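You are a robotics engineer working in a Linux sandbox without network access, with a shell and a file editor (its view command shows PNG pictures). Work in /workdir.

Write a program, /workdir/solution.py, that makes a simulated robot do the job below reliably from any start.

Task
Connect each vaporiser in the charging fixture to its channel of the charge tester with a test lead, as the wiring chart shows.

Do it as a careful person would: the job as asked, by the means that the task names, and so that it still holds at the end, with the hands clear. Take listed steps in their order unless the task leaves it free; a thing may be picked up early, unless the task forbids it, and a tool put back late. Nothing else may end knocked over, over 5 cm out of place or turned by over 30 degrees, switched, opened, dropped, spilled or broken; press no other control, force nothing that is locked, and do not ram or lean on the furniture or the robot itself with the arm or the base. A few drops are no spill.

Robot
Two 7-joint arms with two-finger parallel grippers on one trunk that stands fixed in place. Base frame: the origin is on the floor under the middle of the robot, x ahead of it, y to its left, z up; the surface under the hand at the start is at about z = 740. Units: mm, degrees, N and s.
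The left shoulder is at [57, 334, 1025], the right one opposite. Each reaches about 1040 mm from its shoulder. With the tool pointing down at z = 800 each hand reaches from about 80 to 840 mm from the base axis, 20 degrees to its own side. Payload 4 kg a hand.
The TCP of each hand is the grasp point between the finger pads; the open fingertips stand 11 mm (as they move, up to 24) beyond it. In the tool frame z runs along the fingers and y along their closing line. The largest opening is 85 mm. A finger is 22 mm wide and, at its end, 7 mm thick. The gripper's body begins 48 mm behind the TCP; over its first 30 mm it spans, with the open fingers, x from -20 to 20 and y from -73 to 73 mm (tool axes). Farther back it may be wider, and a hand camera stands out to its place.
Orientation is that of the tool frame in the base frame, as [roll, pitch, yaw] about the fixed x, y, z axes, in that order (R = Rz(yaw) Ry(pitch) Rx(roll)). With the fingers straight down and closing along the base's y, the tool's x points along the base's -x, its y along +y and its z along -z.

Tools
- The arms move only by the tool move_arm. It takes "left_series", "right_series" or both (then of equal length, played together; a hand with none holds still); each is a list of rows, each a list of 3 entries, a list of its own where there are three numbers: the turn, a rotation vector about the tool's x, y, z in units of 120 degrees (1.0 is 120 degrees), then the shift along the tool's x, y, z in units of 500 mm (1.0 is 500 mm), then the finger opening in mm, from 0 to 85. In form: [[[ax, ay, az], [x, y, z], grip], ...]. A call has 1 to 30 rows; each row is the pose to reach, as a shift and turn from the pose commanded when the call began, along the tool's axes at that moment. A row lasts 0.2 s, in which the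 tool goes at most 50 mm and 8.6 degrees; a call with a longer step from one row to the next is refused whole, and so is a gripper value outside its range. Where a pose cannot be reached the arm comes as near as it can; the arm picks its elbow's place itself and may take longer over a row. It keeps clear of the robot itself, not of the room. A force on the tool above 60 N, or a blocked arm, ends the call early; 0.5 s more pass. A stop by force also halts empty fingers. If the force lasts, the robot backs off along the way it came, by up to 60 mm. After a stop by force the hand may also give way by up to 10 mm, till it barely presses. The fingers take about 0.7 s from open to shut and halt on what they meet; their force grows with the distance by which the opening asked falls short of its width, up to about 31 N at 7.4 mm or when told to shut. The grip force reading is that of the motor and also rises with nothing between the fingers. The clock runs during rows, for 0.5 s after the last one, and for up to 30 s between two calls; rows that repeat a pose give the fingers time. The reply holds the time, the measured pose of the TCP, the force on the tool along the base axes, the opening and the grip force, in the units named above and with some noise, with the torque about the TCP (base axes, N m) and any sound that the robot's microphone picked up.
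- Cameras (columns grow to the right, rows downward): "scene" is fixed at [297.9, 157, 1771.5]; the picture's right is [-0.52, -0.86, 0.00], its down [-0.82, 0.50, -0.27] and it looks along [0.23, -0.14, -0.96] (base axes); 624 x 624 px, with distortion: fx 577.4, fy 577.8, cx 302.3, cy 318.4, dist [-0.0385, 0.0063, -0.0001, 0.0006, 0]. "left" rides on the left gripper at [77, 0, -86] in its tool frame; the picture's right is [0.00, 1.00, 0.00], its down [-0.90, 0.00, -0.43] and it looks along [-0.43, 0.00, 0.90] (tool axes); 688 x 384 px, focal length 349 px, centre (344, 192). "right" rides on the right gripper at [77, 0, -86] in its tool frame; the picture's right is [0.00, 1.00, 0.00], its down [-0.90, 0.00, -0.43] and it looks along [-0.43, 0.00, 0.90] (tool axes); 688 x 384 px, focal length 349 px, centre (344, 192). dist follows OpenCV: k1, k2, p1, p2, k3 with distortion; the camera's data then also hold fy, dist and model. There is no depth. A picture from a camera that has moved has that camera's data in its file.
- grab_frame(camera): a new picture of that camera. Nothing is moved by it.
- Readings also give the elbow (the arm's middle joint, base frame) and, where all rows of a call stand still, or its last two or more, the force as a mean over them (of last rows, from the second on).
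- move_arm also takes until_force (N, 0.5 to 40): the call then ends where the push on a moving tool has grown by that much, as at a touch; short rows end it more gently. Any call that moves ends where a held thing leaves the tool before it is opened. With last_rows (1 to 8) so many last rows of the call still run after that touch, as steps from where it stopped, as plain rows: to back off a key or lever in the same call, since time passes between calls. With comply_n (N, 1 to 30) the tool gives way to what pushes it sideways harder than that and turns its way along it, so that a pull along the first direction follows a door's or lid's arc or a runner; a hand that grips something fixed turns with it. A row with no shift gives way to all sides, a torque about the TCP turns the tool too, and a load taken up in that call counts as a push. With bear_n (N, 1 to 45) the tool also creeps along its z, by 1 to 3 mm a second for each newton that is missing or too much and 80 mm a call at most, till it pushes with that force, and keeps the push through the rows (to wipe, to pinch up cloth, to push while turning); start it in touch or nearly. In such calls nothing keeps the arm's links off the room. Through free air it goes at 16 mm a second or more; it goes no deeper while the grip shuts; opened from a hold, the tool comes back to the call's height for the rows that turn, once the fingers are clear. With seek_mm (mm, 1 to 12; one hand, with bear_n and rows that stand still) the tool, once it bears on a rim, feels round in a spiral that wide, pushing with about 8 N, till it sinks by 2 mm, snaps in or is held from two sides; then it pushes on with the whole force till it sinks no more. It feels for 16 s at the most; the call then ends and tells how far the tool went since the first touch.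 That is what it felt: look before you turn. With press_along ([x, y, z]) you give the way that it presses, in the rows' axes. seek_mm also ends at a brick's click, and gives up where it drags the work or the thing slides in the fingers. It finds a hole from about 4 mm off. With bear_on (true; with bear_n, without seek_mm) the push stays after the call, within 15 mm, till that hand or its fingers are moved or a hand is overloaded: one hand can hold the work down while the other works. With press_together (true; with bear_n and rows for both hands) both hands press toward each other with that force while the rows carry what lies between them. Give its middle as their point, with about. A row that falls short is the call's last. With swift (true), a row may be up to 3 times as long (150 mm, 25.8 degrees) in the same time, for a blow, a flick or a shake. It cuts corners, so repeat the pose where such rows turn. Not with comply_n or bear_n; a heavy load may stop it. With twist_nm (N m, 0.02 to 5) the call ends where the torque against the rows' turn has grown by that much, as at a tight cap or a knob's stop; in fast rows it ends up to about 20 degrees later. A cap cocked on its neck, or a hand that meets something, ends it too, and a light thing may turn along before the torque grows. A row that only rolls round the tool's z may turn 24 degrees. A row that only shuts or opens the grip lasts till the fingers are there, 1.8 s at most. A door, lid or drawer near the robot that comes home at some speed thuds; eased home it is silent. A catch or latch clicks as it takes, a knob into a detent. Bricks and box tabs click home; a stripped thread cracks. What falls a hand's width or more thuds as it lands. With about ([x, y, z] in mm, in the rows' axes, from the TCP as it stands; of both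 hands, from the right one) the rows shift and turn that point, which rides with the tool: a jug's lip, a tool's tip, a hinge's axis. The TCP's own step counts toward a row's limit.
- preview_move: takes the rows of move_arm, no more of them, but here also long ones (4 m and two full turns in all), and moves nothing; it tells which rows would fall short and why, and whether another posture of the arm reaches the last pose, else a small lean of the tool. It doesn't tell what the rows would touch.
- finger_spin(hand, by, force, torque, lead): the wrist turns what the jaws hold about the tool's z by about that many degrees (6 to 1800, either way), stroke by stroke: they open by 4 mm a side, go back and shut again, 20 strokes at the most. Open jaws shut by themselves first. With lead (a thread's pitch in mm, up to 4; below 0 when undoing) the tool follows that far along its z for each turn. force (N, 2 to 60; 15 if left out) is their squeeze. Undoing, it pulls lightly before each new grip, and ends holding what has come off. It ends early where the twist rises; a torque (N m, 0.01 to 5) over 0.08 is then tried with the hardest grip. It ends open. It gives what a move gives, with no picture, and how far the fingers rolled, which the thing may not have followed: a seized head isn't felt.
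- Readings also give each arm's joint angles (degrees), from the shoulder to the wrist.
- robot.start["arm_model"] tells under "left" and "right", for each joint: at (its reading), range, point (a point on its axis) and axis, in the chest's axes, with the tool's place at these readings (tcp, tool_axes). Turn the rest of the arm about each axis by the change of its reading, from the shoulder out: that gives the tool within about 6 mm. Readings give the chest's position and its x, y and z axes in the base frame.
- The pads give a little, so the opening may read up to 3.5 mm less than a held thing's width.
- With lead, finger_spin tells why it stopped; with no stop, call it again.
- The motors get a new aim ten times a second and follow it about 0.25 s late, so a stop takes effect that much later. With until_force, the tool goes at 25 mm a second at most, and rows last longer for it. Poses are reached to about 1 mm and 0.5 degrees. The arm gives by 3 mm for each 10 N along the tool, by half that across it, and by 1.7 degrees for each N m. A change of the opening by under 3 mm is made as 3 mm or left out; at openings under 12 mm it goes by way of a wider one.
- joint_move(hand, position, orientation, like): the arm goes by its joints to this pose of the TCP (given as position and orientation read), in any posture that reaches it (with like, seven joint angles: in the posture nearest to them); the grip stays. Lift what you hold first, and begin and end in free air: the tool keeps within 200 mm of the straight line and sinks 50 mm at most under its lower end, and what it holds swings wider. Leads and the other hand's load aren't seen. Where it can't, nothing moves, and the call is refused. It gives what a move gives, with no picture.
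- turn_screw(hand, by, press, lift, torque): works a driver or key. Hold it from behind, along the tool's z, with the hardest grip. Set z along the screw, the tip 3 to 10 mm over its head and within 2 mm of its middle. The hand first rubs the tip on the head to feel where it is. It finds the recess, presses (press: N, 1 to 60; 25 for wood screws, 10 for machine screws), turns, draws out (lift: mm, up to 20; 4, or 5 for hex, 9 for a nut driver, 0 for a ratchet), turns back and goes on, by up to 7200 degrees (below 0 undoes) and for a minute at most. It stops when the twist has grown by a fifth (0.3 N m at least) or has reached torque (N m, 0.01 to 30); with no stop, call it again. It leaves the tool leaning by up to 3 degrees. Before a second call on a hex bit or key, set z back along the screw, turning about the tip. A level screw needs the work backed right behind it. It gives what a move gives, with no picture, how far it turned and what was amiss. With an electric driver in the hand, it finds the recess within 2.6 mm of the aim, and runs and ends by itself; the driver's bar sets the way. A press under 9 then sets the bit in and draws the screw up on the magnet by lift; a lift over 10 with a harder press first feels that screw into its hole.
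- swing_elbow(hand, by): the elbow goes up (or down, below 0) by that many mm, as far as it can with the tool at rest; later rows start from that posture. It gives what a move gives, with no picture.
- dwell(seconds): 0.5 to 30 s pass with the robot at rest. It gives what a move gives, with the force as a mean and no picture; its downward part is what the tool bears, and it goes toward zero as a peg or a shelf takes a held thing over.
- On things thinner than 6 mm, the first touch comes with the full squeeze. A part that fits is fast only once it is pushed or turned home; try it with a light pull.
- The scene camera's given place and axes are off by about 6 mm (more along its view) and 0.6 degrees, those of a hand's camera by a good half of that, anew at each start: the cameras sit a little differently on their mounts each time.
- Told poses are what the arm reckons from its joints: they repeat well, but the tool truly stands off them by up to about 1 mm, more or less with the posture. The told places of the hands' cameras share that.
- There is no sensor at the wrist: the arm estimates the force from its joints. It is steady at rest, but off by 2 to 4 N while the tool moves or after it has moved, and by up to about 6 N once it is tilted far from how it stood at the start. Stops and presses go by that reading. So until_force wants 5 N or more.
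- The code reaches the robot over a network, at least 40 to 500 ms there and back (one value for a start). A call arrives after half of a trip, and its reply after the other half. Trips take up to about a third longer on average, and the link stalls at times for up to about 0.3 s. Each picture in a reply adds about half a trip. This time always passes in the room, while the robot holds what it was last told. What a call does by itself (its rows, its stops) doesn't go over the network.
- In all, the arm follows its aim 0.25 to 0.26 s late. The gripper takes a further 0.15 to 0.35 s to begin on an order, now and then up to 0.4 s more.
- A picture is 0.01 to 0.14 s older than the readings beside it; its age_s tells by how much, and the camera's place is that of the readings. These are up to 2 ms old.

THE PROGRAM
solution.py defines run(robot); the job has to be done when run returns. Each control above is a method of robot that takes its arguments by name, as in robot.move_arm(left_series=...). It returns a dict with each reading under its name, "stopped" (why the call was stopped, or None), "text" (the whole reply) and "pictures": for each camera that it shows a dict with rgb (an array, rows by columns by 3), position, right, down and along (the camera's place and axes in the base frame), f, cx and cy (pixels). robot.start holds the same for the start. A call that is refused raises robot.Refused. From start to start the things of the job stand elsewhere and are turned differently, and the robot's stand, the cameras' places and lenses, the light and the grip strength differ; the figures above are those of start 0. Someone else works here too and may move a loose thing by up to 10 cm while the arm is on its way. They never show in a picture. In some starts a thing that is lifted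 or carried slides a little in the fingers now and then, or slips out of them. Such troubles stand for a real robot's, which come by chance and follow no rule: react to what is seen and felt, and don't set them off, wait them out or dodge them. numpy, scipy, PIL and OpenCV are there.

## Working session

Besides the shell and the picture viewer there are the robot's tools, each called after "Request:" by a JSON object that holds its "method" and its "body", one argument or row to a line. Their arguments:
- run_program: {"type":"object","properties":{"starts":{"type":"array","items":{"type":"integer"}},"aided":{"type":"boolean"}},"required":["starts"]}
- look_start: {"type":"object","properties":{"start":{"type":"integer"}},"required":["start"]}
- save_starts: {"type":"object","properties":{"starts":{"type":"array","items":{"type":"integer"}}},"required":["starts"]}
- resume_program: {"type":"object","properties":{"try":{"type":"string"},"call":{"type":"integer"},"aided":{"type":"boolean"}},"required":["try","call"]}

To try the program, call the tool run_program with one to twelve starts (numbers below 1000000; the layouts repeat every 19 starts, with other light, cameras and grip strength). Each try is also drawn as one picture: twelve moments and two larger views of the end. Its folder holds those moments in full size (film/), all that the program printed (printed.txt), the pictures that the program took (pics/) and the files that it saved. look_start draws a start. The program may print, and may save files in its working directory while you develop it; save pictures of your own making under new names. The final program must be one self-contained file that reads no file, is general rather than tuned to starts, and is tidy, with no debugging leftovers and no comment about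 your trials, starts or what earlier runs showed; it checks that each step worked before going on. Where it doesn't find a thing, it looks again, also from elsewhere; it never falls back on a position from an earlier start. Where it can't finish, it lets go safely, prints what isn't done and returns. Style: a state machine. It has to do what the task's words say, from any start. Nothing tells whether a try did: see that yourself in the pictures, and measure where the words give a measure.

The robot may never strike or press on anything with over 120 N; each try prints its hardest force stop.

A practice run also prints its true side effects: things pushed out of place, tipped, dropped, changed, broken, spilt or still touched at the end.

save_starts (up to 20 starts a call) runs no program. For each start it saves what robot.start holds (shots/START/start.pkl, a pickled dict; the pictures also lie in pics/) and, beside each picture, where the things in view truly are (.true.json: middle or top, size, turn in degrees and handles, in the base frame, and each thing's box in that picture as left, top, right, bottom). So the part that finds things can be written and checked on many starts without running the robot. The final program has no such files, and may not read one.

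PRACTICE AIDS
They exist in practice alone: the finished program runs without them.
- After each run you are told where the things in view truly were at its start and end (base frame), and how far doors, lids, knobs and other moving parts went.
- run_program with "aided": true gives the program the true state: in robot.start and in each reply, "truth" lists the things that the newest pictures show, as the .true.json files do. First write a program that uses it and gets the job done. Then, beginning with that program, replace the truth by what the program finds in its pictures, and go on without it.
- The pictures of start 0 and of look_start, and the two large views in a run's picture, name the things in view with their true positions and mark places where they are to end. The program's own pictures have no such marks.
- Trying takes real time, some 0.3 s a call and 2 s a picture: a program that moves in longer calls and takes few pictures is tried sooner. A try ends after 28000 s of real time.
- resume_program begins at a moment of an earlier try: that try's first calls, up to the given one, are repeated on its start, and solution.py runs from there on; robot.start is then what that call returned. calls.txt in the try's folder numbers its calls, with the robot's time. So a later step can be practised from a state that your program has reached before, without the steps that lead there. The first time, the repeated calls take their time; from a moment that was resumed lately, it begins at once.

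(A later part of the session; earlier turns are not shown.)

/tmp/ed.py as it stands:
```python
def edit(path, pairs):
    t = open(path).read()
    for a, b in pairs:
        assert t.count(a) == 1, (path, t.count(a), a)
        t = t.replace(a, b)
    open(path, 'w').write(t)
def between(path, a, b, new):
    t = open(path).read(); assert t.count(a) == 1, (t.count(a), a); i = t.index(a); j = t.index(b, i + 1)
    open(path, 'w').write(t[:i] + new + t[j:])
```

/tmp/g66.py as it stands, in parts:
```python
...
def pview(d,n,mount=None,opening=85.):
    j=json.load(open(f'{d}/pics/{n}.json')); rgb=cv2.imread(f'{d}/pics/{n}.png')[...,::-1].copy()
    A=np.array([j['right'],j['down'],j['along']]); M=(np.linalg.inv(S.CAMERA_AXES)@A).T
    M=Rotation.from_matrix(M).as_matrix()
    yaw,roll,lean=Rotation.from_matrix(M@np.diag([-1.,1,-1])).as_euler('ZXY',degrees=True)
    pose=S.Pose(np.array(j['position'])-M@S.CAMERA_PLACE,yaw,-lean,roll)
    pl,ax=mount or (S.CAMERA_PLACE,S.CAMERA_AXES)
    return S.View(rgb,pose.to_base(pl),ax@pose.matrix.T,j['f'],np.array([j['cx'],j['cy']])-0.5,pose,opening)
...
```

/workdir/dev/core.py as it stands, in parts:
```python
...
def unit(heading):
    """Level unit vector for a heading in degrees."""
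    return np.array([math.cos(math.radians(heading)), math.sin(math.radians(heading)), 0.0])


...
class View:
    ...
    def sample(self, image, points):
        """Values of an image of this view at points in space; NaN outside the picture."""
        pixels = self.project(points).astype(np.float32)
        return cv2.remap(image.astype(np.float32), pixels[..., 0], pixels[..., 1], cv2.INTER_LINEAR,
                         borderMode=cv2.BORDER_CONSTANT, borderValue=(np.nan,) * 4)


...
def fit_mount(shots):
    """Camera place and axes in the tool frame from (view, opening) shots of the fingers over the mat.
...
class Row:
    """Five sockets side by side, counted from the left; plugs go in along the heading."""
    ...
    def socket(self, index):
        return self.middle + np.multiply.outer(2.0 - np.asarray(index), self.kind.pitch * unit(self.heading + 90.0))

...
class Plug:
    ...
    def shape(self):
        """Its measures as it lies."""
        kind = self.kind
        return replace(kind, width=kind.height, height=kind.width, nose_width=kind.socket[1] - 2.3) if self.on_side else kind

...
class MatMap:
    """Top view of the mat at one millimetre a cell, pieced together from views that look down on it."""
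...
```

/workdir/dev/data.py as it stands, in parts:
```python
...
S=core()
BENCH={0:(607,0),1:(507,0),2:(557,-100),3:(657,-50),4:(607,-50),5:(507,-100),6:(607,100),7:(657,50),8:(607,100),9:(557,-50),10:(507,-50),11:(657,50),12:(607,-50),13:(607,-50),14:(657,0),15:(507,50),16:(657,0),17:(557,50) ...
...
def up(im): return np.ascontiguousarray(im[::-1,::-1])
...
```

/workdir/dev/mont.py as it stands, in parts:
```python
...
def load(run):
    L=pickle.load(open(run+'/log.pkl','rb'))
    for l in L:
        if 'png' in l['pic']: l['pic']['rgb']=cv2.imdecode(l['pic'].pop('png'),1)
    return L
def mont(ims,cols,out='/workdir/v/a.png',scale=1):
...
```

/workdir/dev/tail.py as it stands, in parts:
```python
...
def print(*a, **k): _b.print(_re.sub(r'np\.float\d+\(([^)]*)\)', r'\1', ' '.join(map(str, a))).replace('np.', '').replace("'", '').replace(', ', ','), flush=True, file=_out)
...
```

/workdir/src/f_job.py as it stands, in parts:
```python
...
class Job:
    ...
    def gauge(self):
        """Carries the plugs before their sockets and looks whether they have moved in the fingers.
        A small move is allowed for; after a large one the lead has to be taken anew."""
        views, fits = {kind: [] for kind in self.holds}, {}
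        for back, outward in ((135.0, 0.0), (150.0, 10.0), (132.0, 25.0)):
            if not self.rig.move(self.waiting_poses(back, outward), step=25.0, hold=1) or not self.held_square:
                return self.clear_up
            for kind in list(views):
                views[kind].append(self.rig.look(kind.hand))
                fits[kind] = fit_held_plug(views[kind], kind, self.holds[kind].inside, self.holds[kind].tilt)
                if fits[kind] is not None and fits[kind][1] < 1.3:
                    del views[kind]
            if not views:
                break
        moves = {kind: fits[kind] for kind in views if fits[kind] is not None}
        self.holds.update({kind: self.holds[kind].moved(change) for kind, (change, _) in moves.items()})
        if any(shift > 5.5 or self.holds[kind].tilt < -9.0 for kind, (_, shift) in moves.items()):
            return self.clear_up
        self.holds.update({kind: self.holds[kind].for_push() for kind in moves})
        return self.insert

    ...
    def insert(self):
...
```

View /workdir/v/a.png

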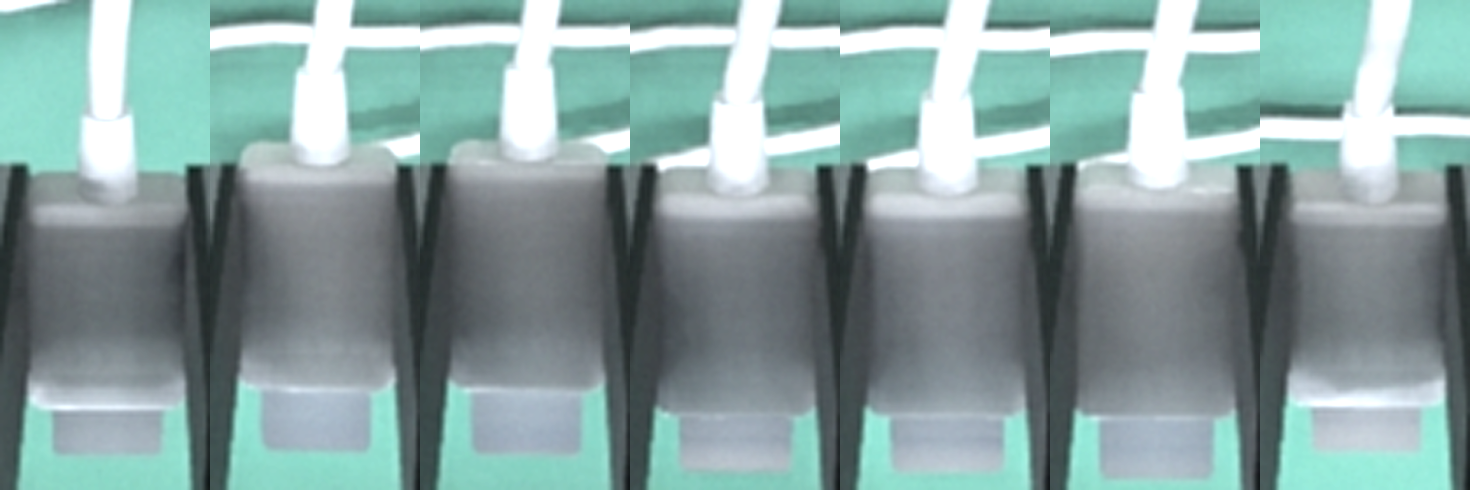

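```bash
cd /workdir && python3 - <<'EOF'
import sys; sys.path.insert(0,'/tmp')
from ed import *
edit('src/f_job.py', [("self.holds[kind].tilt < -9.0", "self.holds[kind].tilt < -7.0")])
EOF
./build final; cat > /tmp/fin.py <<'EOF'
import sys; sys.path.insert(0,'/tmp')
from g66 import *
import os
out=[]
for d in sys.argv[1:]:
    st=int(d.split('start')[1]); F,y0=BENCH[st%19]; tiles=[]
    for kind,y in ((S.SMALL,y0+190),(S.LARGE,y0-95)):
        ns=sorted((os.path.basename(p)[:-4] for p in glob.glob(f'{d}/pics/*_{kind.hand}.png')),key=lambda n:int(n.split('_')[0]))
        c=ns[2:4] if kind is S.SMALL else ns[1:3]
        m=S.fit_mount([(pview(d,c[0]),30.),(pview(d,c[1]),85.)])
        v=pview(d,ns[-1],m); row=S.Row(kind,np.array([F,y,778.7]),0.)
        for i in range(5):
            p=row.socket(i)-kind.length/2*S.unit(0); p[2]=780
            a,b=np.mgrid[20:-22:-1/3,16:-16:-1/3]
            tiles.append(np.nan_to_num(v.sample(v.rgb,p+a[...,None]*S.unit(0)+b[...,None]*S.unit(90))).astype(np.uint8).copy())
    im=np.hstack(tiles); cv2.putText(im,str(st),(2,im.shape[0]-4),0,0.5,(255,255,0),1); out.append(im)
mont(out,1)
EOF
./py /tmp/fin.py runs/036_*
```

```text
(no output)
```

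View /workdir/v/a.png

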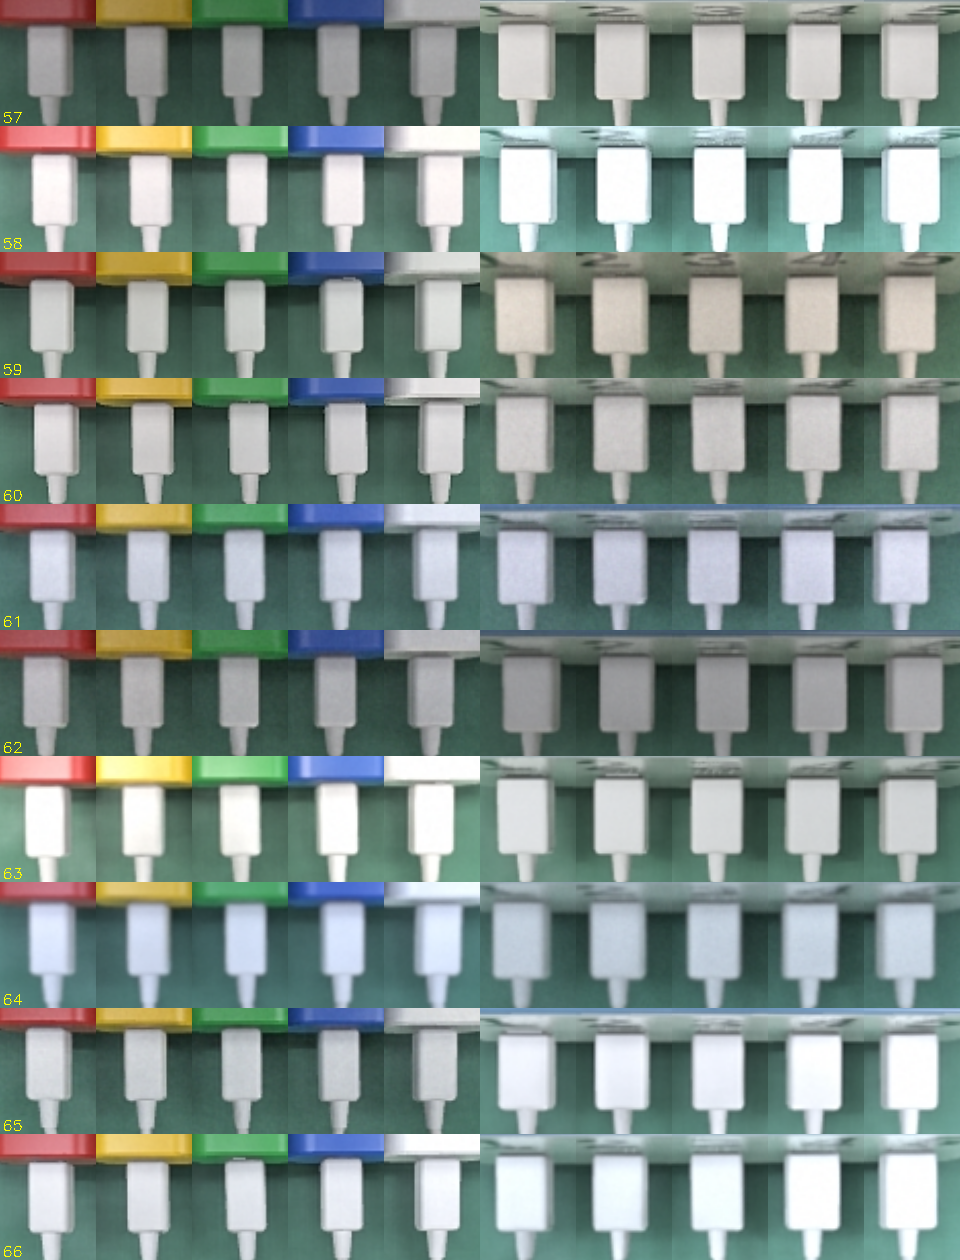

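Request:
{"method": "run_program", "body": {
  "starts": [67,68,69,70,71,72,73,74,75,94]
}}

```text
start 67: the program ran to its end; ended at 897 s after 669 calls; force stops 0; side effects: none; picture: runs/038_start67/film.png
truly, at the start (base frame, mm): test lead middle [325.0, -92.0, 743.0]; small plug middle [368.0, 130.0, 744.0], turned -8.0 degrees; large plug middle [260.0, -306.0, 744.0], turned 179.0 degrees; test lead middle [304.0, -74.0, 743.0]; small plug middle [291.0, 153.0, 744.0], turned 3.0 degrees; large plug middle [314.0, -304.0, 744.0], turned 180.0 degrees; test lead middle [341.0, 10.0, 743.0]; small plug middle [326.0, 237.0, 744.0], turned 1.0 degrees; large plug middle [332.0, -220.0, 744.0], turned 172.0 degrees; test lead middle [431.0, -65.0, 742.0]; small plug middle [461.0, 161.0, 744.0], turned -8.0 degrees; large plug middle [403.0, -294.0, 744.0], turned 176.0 degrees; test lead middle [404.0, 11.0, 743.0]; small plug middle [387.0, 239.0, 744.0], turned 4.0 degrees; large plug middle [421.0, -219.0, 744.0], turned -177.0 degrees; pink vaporiser middle [492.0, -415.0, 795.0], turned -96.0 degrees
truly, at the end (base frame, mm): test lead middle [414.0, 63.0, 763.0]; small plug middle [494.0, 236.0, 780.0], turned -89.0 degrees; large plug middle [494.0, -103.0, 780.0], turned -90.0 degrees; test lead middle [399.0, 81.0, 756.0]; small plug middle [494.0, 188.0, 780.0], turned -90.0 degrees; large plug middle [494.0, -61.0, 780.0], turned -90.0 degrees; test lead middle [413.0, -13.0, 761.0]; small plug middle [494.0, 140.0, 780.0], turned -90.0 degrees; large plug middle [494.0, -186.0, 780.0], turned -91.0 degrees; test lead middle [409.0, -69.0, 755.0]; small plug middle [494.0, 92.0, 780.0], turned -90.0 degrees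; large plug middle [494.0, -229.0, 780.0], turned -90.0 degrees; test lead middle [389.0, -32.0, 754.0]; small plug middle [494.0, 44.0, 780.0], turned -91.0 degrees; large plug middle [494.0, -145.0, 780.0], turned -89.0 degrees; pink vaporiser middle [492.0, -415.0, 795.0], turned -96.0 degrees

start 68: the program ran to its end; ended at 335 s after 247 calls; force stops 0; side effects: none; picture: runs/038_start68/film.png
truly, at the start (base frame, mm): test lead middle [357.0, 46.0, 742.0]; small plug middle [354.0, 275.0, 744.0], turned 1.0 degrees; large plug middle [360.0, -185.0, 744.0], turned -179.0 degrees; test lead middle [555.0, 19.0, 742.0]; small plug middle [562.0, 248.0, 744.0], turned -1.0 degrees; large plug middle [550.0, -212.0, 744.0], turned 179.0 degrees; test lead middle [497.0, -23.0, 742.0]; small plug middle [499.0, 206.0, 744.0], turned 0.0 degrees; large plug middle [496.0, -254.0, 744.0], turned 180.0 degrees; test lead middle [471.0, 63.0, 742.0]; small plug middle [477.0, 291.0, 744.0], turned -1.0 degrees; large plug middle [466.0, -168.0, 744.0], turned 179.0 degrees; test lead middle [622.0, 24.0, 742.0]; small plug middle [600.0, 252.0, 744.0], turned 5.0 degrees; large plug middle [642.0, -206.0, 744.0], turned -175.0 degrees; pink vaporiser middle [642.0, -315.0, 795.0], turned -96.0 degrees
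truly, at the end (base frame, mm): test lead middle [563.0, 172.0, 765.0]; small plug middle [644.0, 336.0, 780.0], turned -90.0 degrees; large plug middle [644.0, -3.0, 780.0], turned -90.0 degrees; test lead middle [558.0, 35.0, 759.0]; small plug middle [644.0, 192.0, 780.0], turned -89.0 degrees; large plug middle [644.0, -129.0, 780.0], turned -90.0 degrees; test lead middle [559.0, 82.0, 760.0]; small plug middle [644.0, 240.0, 780.0], turned -89.0 degrees; large plug middle [644.0, -87.0, 780.0], turned -90.0 degrees; test lead middle [540.0, 164.0, 757.0]; small plug middle [644.0, 288.0, 780.0], turned -90.0 degrees; large plug middle [644.0, 39.0, 780.0], turned -90.0 degrees; test lead middle [534.0, 46.0, 754.0]; small plug middle [644.0, 144.0, 780.0], turned -90.0 degrees; large plug middle [644.0, -45.0, 780.0], turned -90.0 degrees; pink vaporiser middle [642.0, -315.0, 795.0], turned -96.0 degrees

start 69: the program ran to its end; ended at 436 s after 302 calls; force stops 0; side effects: none; picture: runs/038_start69/film.png
truly, at the start (base frame, mm): test lead middle [400.0, -74.0, 742.0]; small plug middle [378.0, 154.0, 744.0], turned 5.0 degrees; large plug middle [421.0, -304.0, 744.0], turned -175.0 degrees; test lead middle [520.0, -120.0, 742.0]; small plug middle [519.0, 109.0, 744.0], turned 1.0 degrees; large plug middle [524.0, -351.0, 744.0], turned -179.0 degrees; test lead middle [413.0, 14.0, 742.0]; small plug middle [382.0, 241.0, 744.0], turned 10.0 degrees; large plug middle [445.0, -215.0, 744.0], turned -172.0 degrees; test lead middle [484.0, -26.0, 742.0]; small plug middle [479.0, 202.0, 744.0], turned 1.0 degrees; large plug middle [489.0, -257.0, 744.0], turned -179.0 degrees; test lead middle [573.0, -48.0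, 742.0]; small plug middle [583.0, 181.0, 744.0], turned -3.0 degrees; large plug middle [562.0, -279.0, 744.0], turned 177.0 degrees; pink vaporiser middle [592.0, -415.0, 795.0], turned -96.0 degrees
truly, at the end (base frame, mm): test lead middle [512.0, 71.0, 766.0]; small plug middle [594.0, 236.0, 780.0], turned -89.0 degrees; large plug middle [594.0, -103.0, 780.0], turned -90.0 degrees; test lead middle [509.0, -62.0, 758.0]; small plug middle [594.0, 92.0, 780.0], turned -90.0 degrees; large plug middle [594.0, -229.0, 780.0], turned -90.0 degrees; test lead middle [490.0, 66.0, 756.0]; small plug middle [594.0, 188.0, 780.0], turned -90.0 degrees; large plug middle [594.0, -61.0, 780.0], turned -90.0 degrees; test lead middle [510.0, -21.0, 761.0]; small plug middle [594.0, 140.0, 780.0], turned -90.0 degrees; large plug middle [594.0, -187.0, 780.0], turned -90.0 degrees; test lead middle [483.0, -48.0, 753.0]; small plug middle [594.0, 44.0, 780.0], turned -90.0 degrees; large plug middle [594.0, -145.0, 780.0], turned -90.0 degrees; pink vaporiser middle [592.0, -415.0, 795.0], turned -96.0 degrees

start 70: the program ran to its end; ended at 448 s after 368 calls; force stops 1, the hardest at 60 N; side effects: none; picture: runs/038_start70/film.png
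truly, at the start (base frame, mm): test lead middle [443.0, -71.0, 742.0]; small plug middle [469.0, 156.0, 744.0], turned -6.0 degrees; large plug middle [418.0, -300.0, 744.0], turned 174.0 degrees; test lead middle [395.0, 24.0, 742.0]; small plug middle [408.0, 253.0, 744.0], turned -3.0 degrees; large plug middle [381.0, -206.0, 744.0], turned 175.0 degrees; test lead middle [414.0, -129.0, 742.0]; small plug middle [449.0, 97.0, 744.0], turned -9.0 degrees; large plug middle [377.0, -357.0, 744.0], turned 171.0 degrees; test lead middle [499.0, -71.0, 742.0]; small plug middle [519.0, 156.0, 744.0], turned -5.0 degrees; large plug middle [479.0, -302.0, 744.0], turned 175.0 degrees; test lead middle [554.0, -60.0, 742.0]; small plug middle [572.0, 168.0, 744.0], turned -5.0 degrees; large plug middle [534.0, -290.0, 744.0], turned 175.0 degrees; pink vaporiser middle [592.0, -415.0, 795.0], turned -96.0 degrees
truly, at the end (base frame, mm): test lead middle [502.0, -53.0, 754.0]; small plug middle [594.0, 45.0, 780.0], turned -92.0 degrees; large plug middle [594.0, -145.0, 780.0], turned -90.0 degrees; test lead middle [514.0, 70.0, 764.0]; small plug middle [594.0, 236.0, 780.0], turned -89.0 degrees; large plug middle [594.0, -103.0, 780.0], turned -90.0 degrees; test lead middle [511.0, -61.0, 756.0]; small plug middle [593.0, 92.0, 779.0], turned -89.0 degrees; large plug middle [594.0, -229.0, 780.0], turned -90.0 degrees; test lead middle [508.0, -22.0, 758.0]; small plug middle [594.0, 140.0, 780.0], turned -89.0 degrees; large plug middle [594.0, -186.0, 780.0], turned -91.0 degrees; test lead middle [509.0, 36.0, 759.0]; small plug middle [594.0, 188.0, 780.0], turned -91.0 degrees; large plug middle [594.0, -61.0, 780.0], turned -90.0 degrees; pink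 vaporiser middle [592.0, -415.0, 795.0], turned -96.0 degrees

start 71: the program ran to its end; ended at 653 s after 428 calls; force stops 0; side effects: none; picture: runs/038_start71/film.png
truly, at the start (base frame, mm): test lead middle [432.0, -42.0, 743.0]; small plug middle [389.0, 181.0, 744.0], turned 11.0 degrees; large plug middle [472.0, -268.0, 744.0], turned -170.0 degrees; test lead middle [424.0, 46.0, 742.0]; small plug middle [461.0, 271.0, 744.0], turned -9.0 degrees; large plug middle [387.0, -181.0, 744.0], turned 171.0 degrees; test lead middle [585.0, -13.0, 742.0]; small plug middle [613.0, 214.0, 744.0], turned -7.0 degrees; large plug middle [559.0, -243.0, 744.0], turned 173.0 degrees; test lead middle [534.0, 39.0, 742.0]; small plug middle [551.0, 267.0, 744.0], turned -4.0 degrees; large plug middle [517.0, -192.0, 744.0], turned 176.0 degrees; test lead middle [626.0, 66.0, 742.0]; small plug middle [629.0, 294.0, 744.0], turned -1.0 degrees; large plug middle [621.0, -165.0, 744.0], turned 179.0 degrees; pink vaporiser middle [642.0, -365.0, 795.0], turned -96.0 degrees
truly, at the end (base frame, mm): test lead middle [540.0, 119.0, 757.0]; small plug middle [644.0, 238.0, 780.0], turned -90.0 degrees; large plug middle [644.0, -11.0, 780.0], turned -90.0 degrees; test lead middle [562.0, 121.0, 765.0]; small plug middle [644.0, 286.0, 780.0], turned -90.0 degrees; large plug middle [644.0, -53.0, 780.0], turned -90.0 degrees; test lead middle [534.0, -13.0, 753.0]; small plug middle [644.0, 94.0, 780.0], turned -90.0 degrees; large plug middle [644.0, -95.0, 780.0], turned -90.0 degrees; test lead middle [565.0, -31.0, 767.0]; small plug middle [644.0, 142.0, 780.0], turned -90.0 degrees; large plug middle [644.0, -179.0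, 780.0], turned -90.0 degrees; test lead middle [560.0, 26.0, 759.0]; small plug middle [644.0, 190.0, 780.0], turned -89.0 degrees; large plug middle [644.0, -137.0, 780.0], turned -90.0 degrees; pink vaporiser middle [642.0, -365.0, 795.0], turned -96.0 degrees

start 72: the program ran to its end; ended at 370 s after 303 calls; force stops 0; side effects: none; picture: runs/038_start72/film.png
truly, at the start (base frame, mm): test lead middle [225.0, 51.0, 742.0]; small plug middle [232.0, 280.0, 744.0], turned -2.0 degrees; large plug middle [218.0, -180.0, 744.0], turned 178.0 degrees; test lead middle [281.0, 91.0, 742.0]; small plug middle [286.0, 320.0, 744.0], turned -1.0 degrees; large plug middle [278.0, -139.0, 744.0], turned 179.0 degrees; test lead middle [341.0, 16.0, 742.0]; small plug middle [346.0, 245.0, 744.0], turned -1.0 degrees; large plug middle [338.0, -215.0, 744.0], turned 179.0 degrees; test lead middle [369.0, 115.0, 742.0]; small plug middle [353.0, 343.0, 744.0], turned 4.0 degrees; large plug middle [385.0, -116.0, 744.0], turned -176.0 degrees; test lead middle [447.0, 22.0, 742.0]; small plug middle [466.0, 250.0, 744.0], turned -5.0 degrees; large plug middle [427.0, -208.0, 744.0], turned 175.0 degrees; pink vaporiser middle [492.0, -315.0, 795.0], turned -96.0 degrees
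truly, at the end (base frame, mm): test lead middle [412.0, 171.0, 765.0]; small plug middle [494.0, 336.0, 780.0], turned -90.0 degrees; large plug middle [494.0, -3.0, 780.0], turned -90.0 degrees; test lead middle [391.0, 170.0, 756.0]; small plug middle [494.0, 288.0, 780.0], turned -90.0 degrees; large plug middle [494.0, 39.0, 780.0], turned -90.0 degrees; test lead middle [410.0, 82.0, 761.0]; small plug middle [494.0, 240.0, 780.0], turned -90.0 degrees; large plug middle [494.0, -87.0, 780.0], turned -90.0 degrees; test lead middle [408.0, 34.0, 760.0]; small plug middle [494.0, 192.0, 780.0], turned -90.0 degrees; large plug middle [494.0, -129.0, 780.0], turned -90.0 degrees; test lead middle [383.0, 45.0, 754.0]; small plug middle [494.0, 144.0, 780.0], turned -90.0 degrees; large plug middle [494.0, -45.0, 780.0], turned -90.0 degrees; pink vaporiser middle [492.0, -315.0, 795.0], turned -96.0 degrees

start 73: the program ran to its end; ended at 303 s after 241 calls; force stops 0; side effects: none; picture: runs/038_start73/film.png
truly, at the start (base frame, mm): test lead middle [403.0, -9.0, 742.0]; small plug middle [434.0, 217.0, 744.0], turned -8.0 degrees; large plug middle [372.0, -238.0, 744.0], turned 173.0 degrees; test lead middle [393.0, 14.0, 743.0]; small plug middle [390.0, 238.0, 744.0], turned -9.0 degrees; large plug middle [393.0, -214.0, 744.0], turned 168.0 degrees; test lead middle [454.0, -77.0, 743.0]; small plug middle [514.0, 143.0, 744.0], turned -16.0 degrees; large plug middle [404.0, -304.0, 744.0], turned 166.0 degrees; test lead middle [567.0, -16.0, 742.0]; small plug middle [542.0, 211.0, 744.0], turned 6.0 degrees; large plug middle [592.0, -246.0, 744.0], turned -174.0 degrees; test lead middle [497.0, -51.0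, 742.0]; small plug middle [476.0, 176.0, 744.0], turned 4.0 degrees; large plug middle [515.0, -281.0, 744.0], turned -175.0 degrees; pink vaporiser middle [642.0, -365.0, 795.0], turned -96.0 degrees
truly, at the end (base frame, mm): test lead middle [563.0, 121.0, 765.0]; small plug middle [644.0, 286.0, 780.0], turned -90.0 degrees; large plug middle [644.0, -53.0, 780.0], turned -90.0 degrees; test lead middle [541.0, 118.0, 756.0]; small plug middle [644.0, 238.0, 780.0], turned -90.0 degrees; large plug middle [644.0, -11.0, 780.0], turned -90.0 degrees; test lead middle [561.0, 22.0, 757.0]; small plug middle [644.0, 190.0, 780.0], turned -90.0 degrees; large plug middle [644.0, -137.0, 780.0], turned -90.0 degrees; test lead middle [535.0, -2.0, 753.0]; small plug middle [644.0, 94.0, 780.0], turned -90.0 degrees; large plug middle [644.0, -95.0, 780.0], turned -90.0 degrees; test lead middle [557.0, -15.0, 758.0]; small plug middle [644.0, 142.0, 780.0], turned -90.0 degrees; large plug middle [644.0, -179.0, 779.0], turned -90.0 degrees; pink vaporiser middle [642.0, -365.0, 795.0], turned -96.0 degrees

start 74: the program ran to its end; ended at 348 s after 242 calls; force stops 0; side effects: none; picture: runs/038_start74/film.png
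truly, at the start (base frame, mm): test lead middle [299.0, 30.0, 742.0]; small plug middle [296.0, 259.0, 744.0], turned 1.0 degrees; large plug middle [302.0, -201.0, 744.0], turned -179.0 degrees; test lead middle [366.0, 112.0, 742.0]; small plug middle [367.0, 341.0, 744.0], turned 0.0 degrees; large plug middle [366.0, -119.0, 744.0], turned 180.0 degrees; test lead middle [407.0, 12.0, 742.0]; small plug middle [397.0, 241.0, 744.0], turned 3.0 degrees; large plug middle [418.0, -219.0, 744.0], turned -177.0 degrees; test lead middle [504.0, -26.0, 743.0]; small plug middle [457.0, 194.0, 744.0], turned 6.0 degrees; large plug middle [541.0, -252.0, 744.0], turned -170.0 degrees; test lead middle [481.0, 132.0, 742.0]; small plug middle [471.0, 359.0, 744.0], turned 3.0 degrees; large plug middle [494.0, -98.0, 744.0], turned -171.0 degrees; pink vaporiser middle [542.0, -315.0, 795.0], turned -96.0 degrees
truly, at the end (base frame, mm): test lead middle [462.0, 171.0, 764.0]; small plug middle [544.0, 336.0, 780.0], turned -90.0 degrees; large plug middle [544.0, -3.0, 780.0], turned -90.0 degrees; test lead middle [441.0, 168.0, 756.0]; small plug middle [544.0, 288.0, 780.0], turned -90.0 degrees; large plug middle [544.0, 39.0, 780.0], turned -90.0 degrees; test lead middle [460.0, 80.0, 760.0]; small plug middle [544.0, 240.0, 780.0], turned -90.0 degrees; large plug middle [544.0, -87.0, 780.0], turned -90.0 degrees; test lead middle [433.0, 48.0, 754.0]; small plug middle [544.0, 144.0, 780.0], turned -90.0 degrees; large plug middle [544.0, -45.0, 780.0], turned -90.0 degrees; test lead middle [458.0, 32.0, 758.0]; small plug middle [544.0, 192.0, 780.0], turned -90.0 degrees; large plug middle [544.0, -129.0, 780.0], turned -90.0 degrees; pink vaporiser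 middle [542.0, -315.0, 795.0], turned -96.0 degrees

start 75: the program ran to its end; ended at 408 s after 304 calls; force stops 0; side effects: none; picture: runs/038_start75/film.png
truly, at the start (base frame, mm): test lead middle [420.0, 30.0, 742.0]; small plug middle [422.0, 259.0, 744.0], turned -1.0 degrees; large plug middle [417.0, -200.0, 744.0], turned 179.0 degrees; test lead middle [586.0, -124.0, 749.0]; small plug middle [667.0, 76.0, 794.0], turned -33.0 degrees; large plug middle [538.0, -348.0, 744.0], turned 173.0 degrees; test lead middle [466.0, -64.0, 742.0]; small plug middle [480.0, 164.0, 744.0], turned -3.0 degrees; large plug middle [454.0, -295.0, 744.0], turned 177.0 degrees; test lead middle [566.0, -68.0, 743.0]; small plug middle [551.0, 158.0, 744.0], turned 4.0 degrees; large plug middle [589.0, -294.0, 744.0], turned 179.0 degrees; test lead middle [617.0, 30.0, 742.0]; small plug middle [629.0, 259.0, 744.0], turned -2.0 degrees; large plug middle [606.0, -200.0, 744.0], turned 178.0 degrees; pink vaporiser middle [642.0, -415.0, 795.0], turned -96.0 degrees
truly, at the end (base frame, mm): test lead middle [562.0, 70.0, 766.0]; small plug middle [644.0, 236.0, 780.0], turned -89.0 degrees; large plug middle [644.0, -103.0, 780.0], turned -90.0 degrees; test lead middle [542.0, -71.0, 762.0]; small plug middle [644.0, 44.0, 780.0], turned -90.0 degrees; large plug middle [644.0, -145.0, 780.0], turned -90.0 degrees; test lead middle [541.0, 65.0, 756.0]; small plug middle [644.0, 188.0, 780.0], turned -89.0 degrees; large plug middle [644.0, -61.0, 780.0], turned -90.0 degrees; test lead middle [561.0, -22.0, 758.0]; small plug middle [644.0, 140.0, 780.0], turned -89.0 degrees; large plug middle [644.0, -187.0, 780.0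], turned -90.0 degrees; test lead middle [558.0, -65.0, 757.0]; small plug middle [644.0, 92.0, 780.0], turned -89.0 degrees; large plug middle [644.0, -229.0, 780.0], turned -90.0 degrees; pink vaporiser middle [642.0, -415.0, 795.0], turned -96.0 degrees

start 94: the program ran to its end; ended at 433 s after 315 calls; force stops 0; side effects: none; picture: runs/038_start94/film.png
truly, at the start (base frame, mm): test lead middle [420.0, 30.0, 742.0]; small plug middle [423.0, 259.0, 744.0], turned -1.0 degrees; large plug middle [417.0, -201.0, 744.0], turned 179.0 degrees; test lead middle [586.0, -125.0, 749.0]; small plug middle [667.0, 76.0, 794.0], turned -34.0 degrees; large plug middle [538.0, -348.0, 744.0], turned 173.0 degrees; test lead middle [466.0, -64.0, 742.0]; small plug middle [480.0, 164.0, 744.0], turned -3.0 degrees; large plug middle [454.0, -295.0, 744.0], turned 177.0 degrees; test lead middle [566.0, -68.0, 743.0]; small plug middle [551.0, 158.0, 744.0], turned 4.0 degrees; large plug middle [589.0, -295.0, 744.0], turned 179.0 degrees; test lead middle [617.0, 30.0, 742.0]; small plug middle [629.0, 258.0, 744.0], turned -2.0 degrees; large plug middle [606.0, -200.0, 744.0], turned 178.0 degrees; pink vaporiser middle [642.0, -415.0, 795.0], turned -96.0 degrees
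truly, at the end (base frame, mm): test lead middle [563.0, 70.0, 764.0]; small plug middle [644.0, 236.0, 780.0], turned -90.0 degrees; large plug middle [644.0, -103.0, 780.0], turned -90.0 degrees; test lead middle [554.0, -77.0, 755.0]; small plug middle [644.0, 44.0, 780.0], turned -90.0 degrees; large plug middle [644.0, -145.0, 780.0], turned -89.0 degrees; test lead middle [541.0, 66.0, 756.0]; small plug middle [644.0, 188.0, 780.0], turned -90.0 degrees; large plug middle [644.0, -61.0, 780.0], turned -90.0 degrees; test lead middle [560.0, -27.0, 760.0]; small plug middle [644.0, 140.0, 780.0], turned -90.0 degrees; large plug middle [644.0, -187.0, 780.0], turned -90.0 degrees; test lead middle [559.0, -65.0, 756.0]; small plug middle [644.0, 92.0, 780.0], turned -90.0 degrees; large plug middle [644.0, -229.0, 780.0], turned -90.0 degrees; pink vaporiser middle [642.0, -415.0, 795.0], turned -96.0 degrees
```

```bash
cd /workdir; cmp solution.py runs/038_start70/solution.py && echo same; for d in runs/038_*; do echo "$d printed: $(cat $d/printed.txt | head -c 300)"; done; grep -v -E "^[0-9]+ [0-9.]+ s (move_arm|grab_frame|dwell|joint_move)$" runs/038_start70/calls.txt | head; ls runs/038_start70/film; ls runs/038_start70/pics/*.png | xargs -n1 basename | sed 's/.png//; s/_left/L/; s/_right/R/' | tr '\n' ' '
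```

```text
same
runs/038_start67 printed: 
runs/038_start68 printed: 
runs/038_start69 printed: 
runs/038_start70 printed: 
runs/038_start71 printed: 
runs/038_start72 printed: 
runs/038_start73 printed: 
runs/038_start74 printed: 
runs/038_start75 printed: 
runs/038_start94 printed: 
00_0s.png
01_23s.png
02_45s.png
03_75s.png
04_99s.png
05_132s.png
06_159s.png
07_203s.png
08_257s.png
09_319s.png
10_375s.png
11_448s.png
000L 000R 000_scene 005L 009L 010R 012L 013R 017L 018R 020R 023R 027L 028R 030L 031R 033L 034R 047L 048R 050L 051R 053L 054R 057L 058R 074L 075R 083R 095L 096R 098L 099R 101L 102R 104L 105R 108L 109R 123L 124R 134R 145L 146R 148L 149R 151L 152R 154L 155R 158R 179L 180R 183L 184R 186L 187R 189L 190R 192R 212L 213R 215L 217R 219L 220R 222L 223R 225L 226R 240L 241R 251R 261L 262R 264L 265R 267L 268R 270L 271R 274L 277L 278R 280L 281R 283L 284R 286L 287R 289L 290R 311L 312R 314L 315R 317L 318R 320L 321R 323L 324R 338L 339R 349R 358L 359R 362L 363R 365L 366R 368L 369R 371L 372R 386L 387R 396R 406L 407R 
```

View /workdir/runs/038_start70/film.png

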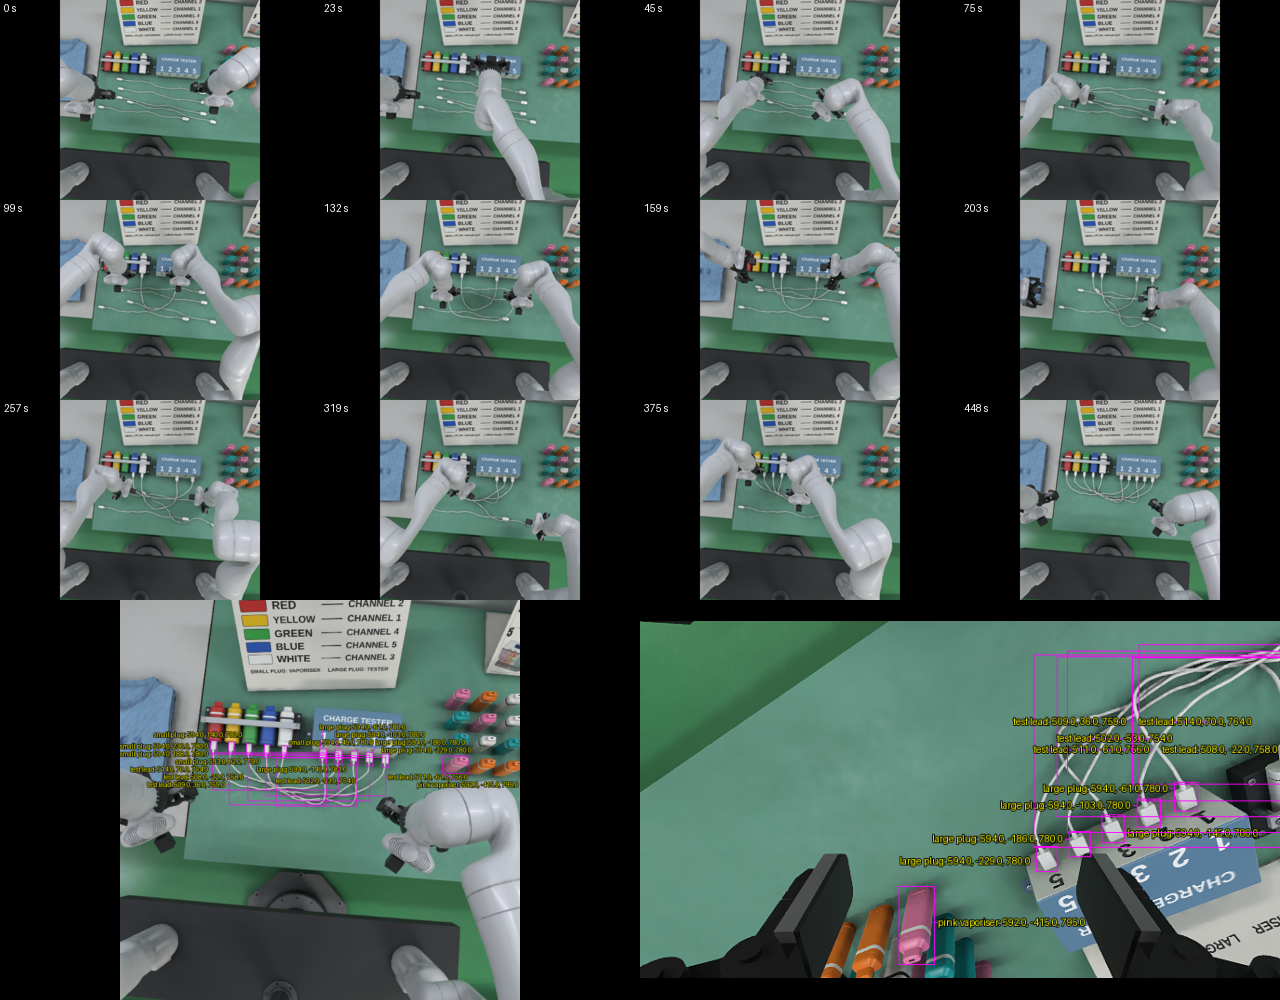

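```bash
cd /workdir && cat > /tmp/seq.py <<'EOF'
import sys; sys.path.insert(0,'/tmp')
from g66 import *
import os
d=sys.argv[1]; st=int(d.split('start')[1]); F,y0=BENCH[st%19]
ns=sorted((os.path.basename(p)[:-4] for p in glob.glob(f'{d}/pics/*.png') if 'scene' not in p),key=lambda n:int(n.split('_')[0]))
L=[n for n in ns if 'left' in n]; R=[n for n in ns if 'right' in n]
M={'left':S.fit_mount([(pview(d,L[2]),30.),(pview(d,L[3]),85.)]),'right':S.fit_mount([(pview(d,R[1]),30.),(pview(d,R[2]),85.)])}
def kind(n):
    j=json.load(open(f'{d}/pics/{n}.json')); z=j['position'][2]; a=j['along']
    if a[2]<-0.995 and abs(z-950)<6: return 'S'
    if a[2]<-0.995 and abs(z-1019)<6: return 'I'
    if abs(a[0]-0.267)<0.03 and abs(a[1])<0.03: return 'G'
    return 'p'
seq=[(n,kind(n)) for n in ns[8:]]
txt=[];last=None;surveys=[]
for n,k in seq:
    if k!=last: txt.append(f' | {k}{n.split("_")[0]}')
    if k=='S' and (last!='S' or len(surveys[-1])==6): surveys.append([])
    if k=='S': surveys[-1].append(n)
    txt.append(n.split('_')[1][0]); last=k
print(''.join(txt))
T=[]
for s in surveys:
    if len(s)<6 or (len(sys.argv)>2 and not int(sys.argv[2])<=int(s[0].split('_')[0])<=int(sys.argv[3])): continue
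    vs=[pview(d,n,M[n.split('_')[1]]) for n in s]; mid=np.array([F,y0+190.])
    mm=S.MatMap(vs,mid-[345,680],mid+[80,210],740.)
    im=np.zeros(mm.seen.shape+(3,),np.uint8)
    for k,v in enumerate(vs):
        im[mm.source==k]=np.nan_to_num(v.sample(v.rgb,mm.points))[mm.source==k]
    im=up(im)[50:,:].copy(); cv2.putText(im,s[0][:3],(3,im.shape[0]-6),0,0.9,(255,255,0),2); T.append(im)
mont(T[:12],3 if len(T)>6 else 2,scale=0.56 if len(T)>6 else 0.75)
EOF
./py /tmp/seq.py runs/038_start70
```

```text
 | p018rrr | S027lrlrlrlrlrlr | p057lr | G074lrr | I095lr | S098lrlrlr | p108lr | G123lrr | I145lr | S148lrlrlr | p158r | I179lr | S183lrlrlr | p192r | I212lr | S215lrlrlr | p225lr | G240lrr | I261lr | S264lrlrlr | p274l | I277lr | S280lrlrlr | p289lr | I311lr | S314lrlrlr | p323lr | G338lrr | I358lr | S362lrlrlr | p371lr | G386lrr | I406lr
```

View /workdir/v/a.png

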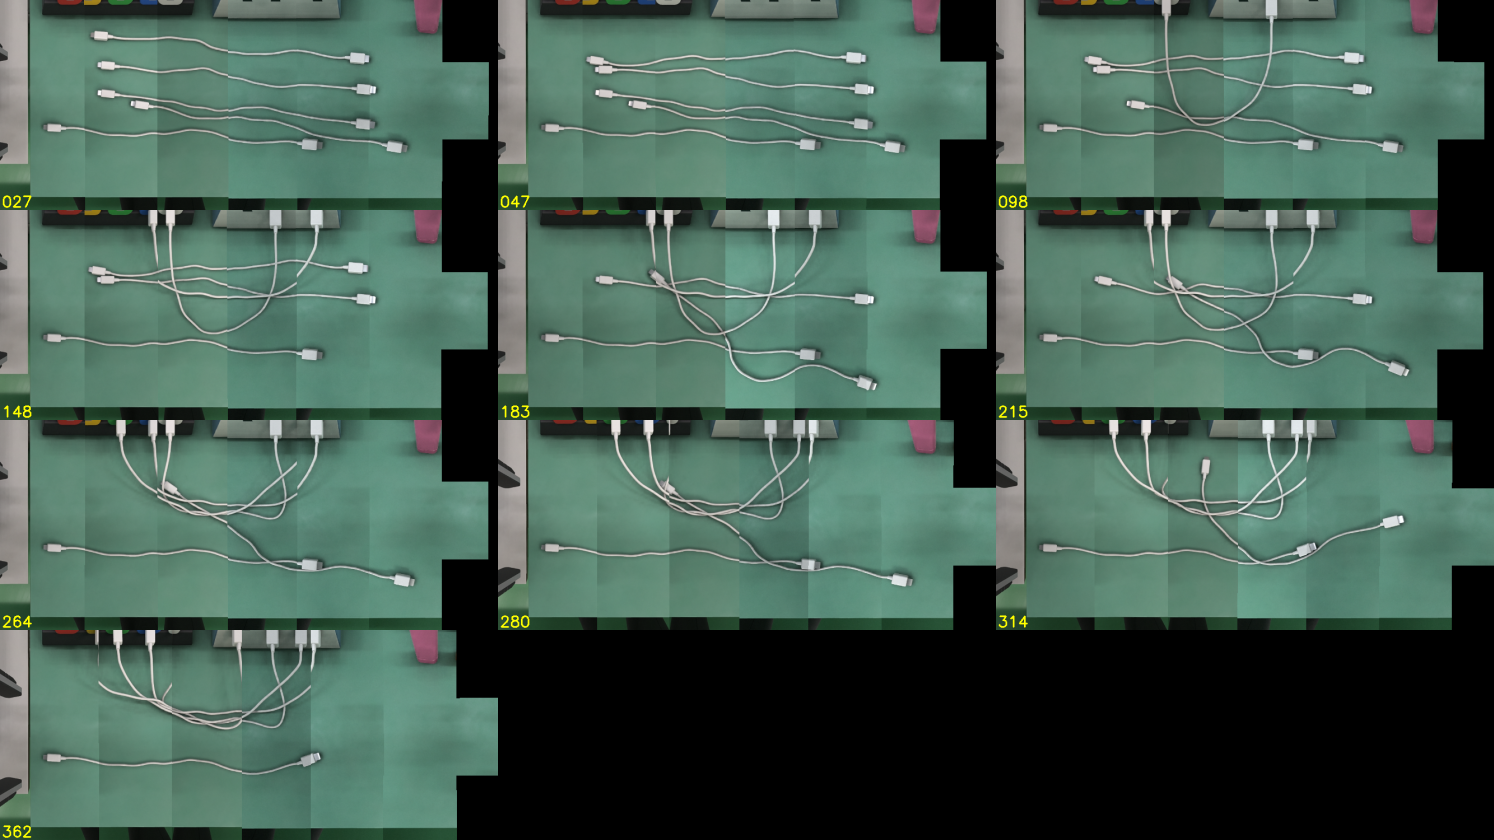

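```bash
cd /workdir && ./py /tmp/seq.py runs/038_start71 && cp v/a.png v/b.png && ./py /tmp/seq.py runs/038_start67
```

```text
 | p018rr | S025lrlrlrlrlrlrlrlrlr | p076lr | G093lrr | I114lr | S118lrlrlr | p128lr | G144lrr | I164lr | S167lrlrlr | p177lr | I202lr | S205lrlrlr | I222lr | S225lrlrlr | p235lr | I244lr | S247lrlrlr | p257lr | G272lrrrr | I296lrlrlr | S329lrlrlr | p338lr | G353lrllr | I376lr | S379lrlrlr | p388lr | G403lrr | I423lr | S426lrlrlr | p435lr | G450lrrrr | I473lr
 | p018rr | S024lrlrlr | p035l | S059lrlrlr | p070lr | S095lrlrlr | p106lr | G120lrll | S136lrlrlr | p146lr | G165lrr | I185lr | S188lrlrlr | p198lr | I222lr | S226lrlrlr | p235lr | G250lrlrlr | I269lr | S272lrlrlr | p282lr | G297lrlrlr | I314lr | S317lrlrlr | p326lr | G341lrlrlr | I358lr | S361lrlrlr | p371lr | G388lrllrrrr | I439lr | S442lrlrlr | p451lr | G465lrll | I480lr | S483lrlrlr | p492lr | G510lrll | I524lr | S528lrlrlr | p537lr | G555lrlrlrr | I580lr | S583lrlrlr | p593lr | G610lrr | I628lr | S631lrlrlr | p640lr | G655lrr | I675lr | S678lrlrlr | p687lr | G702lrr | I721lr
```

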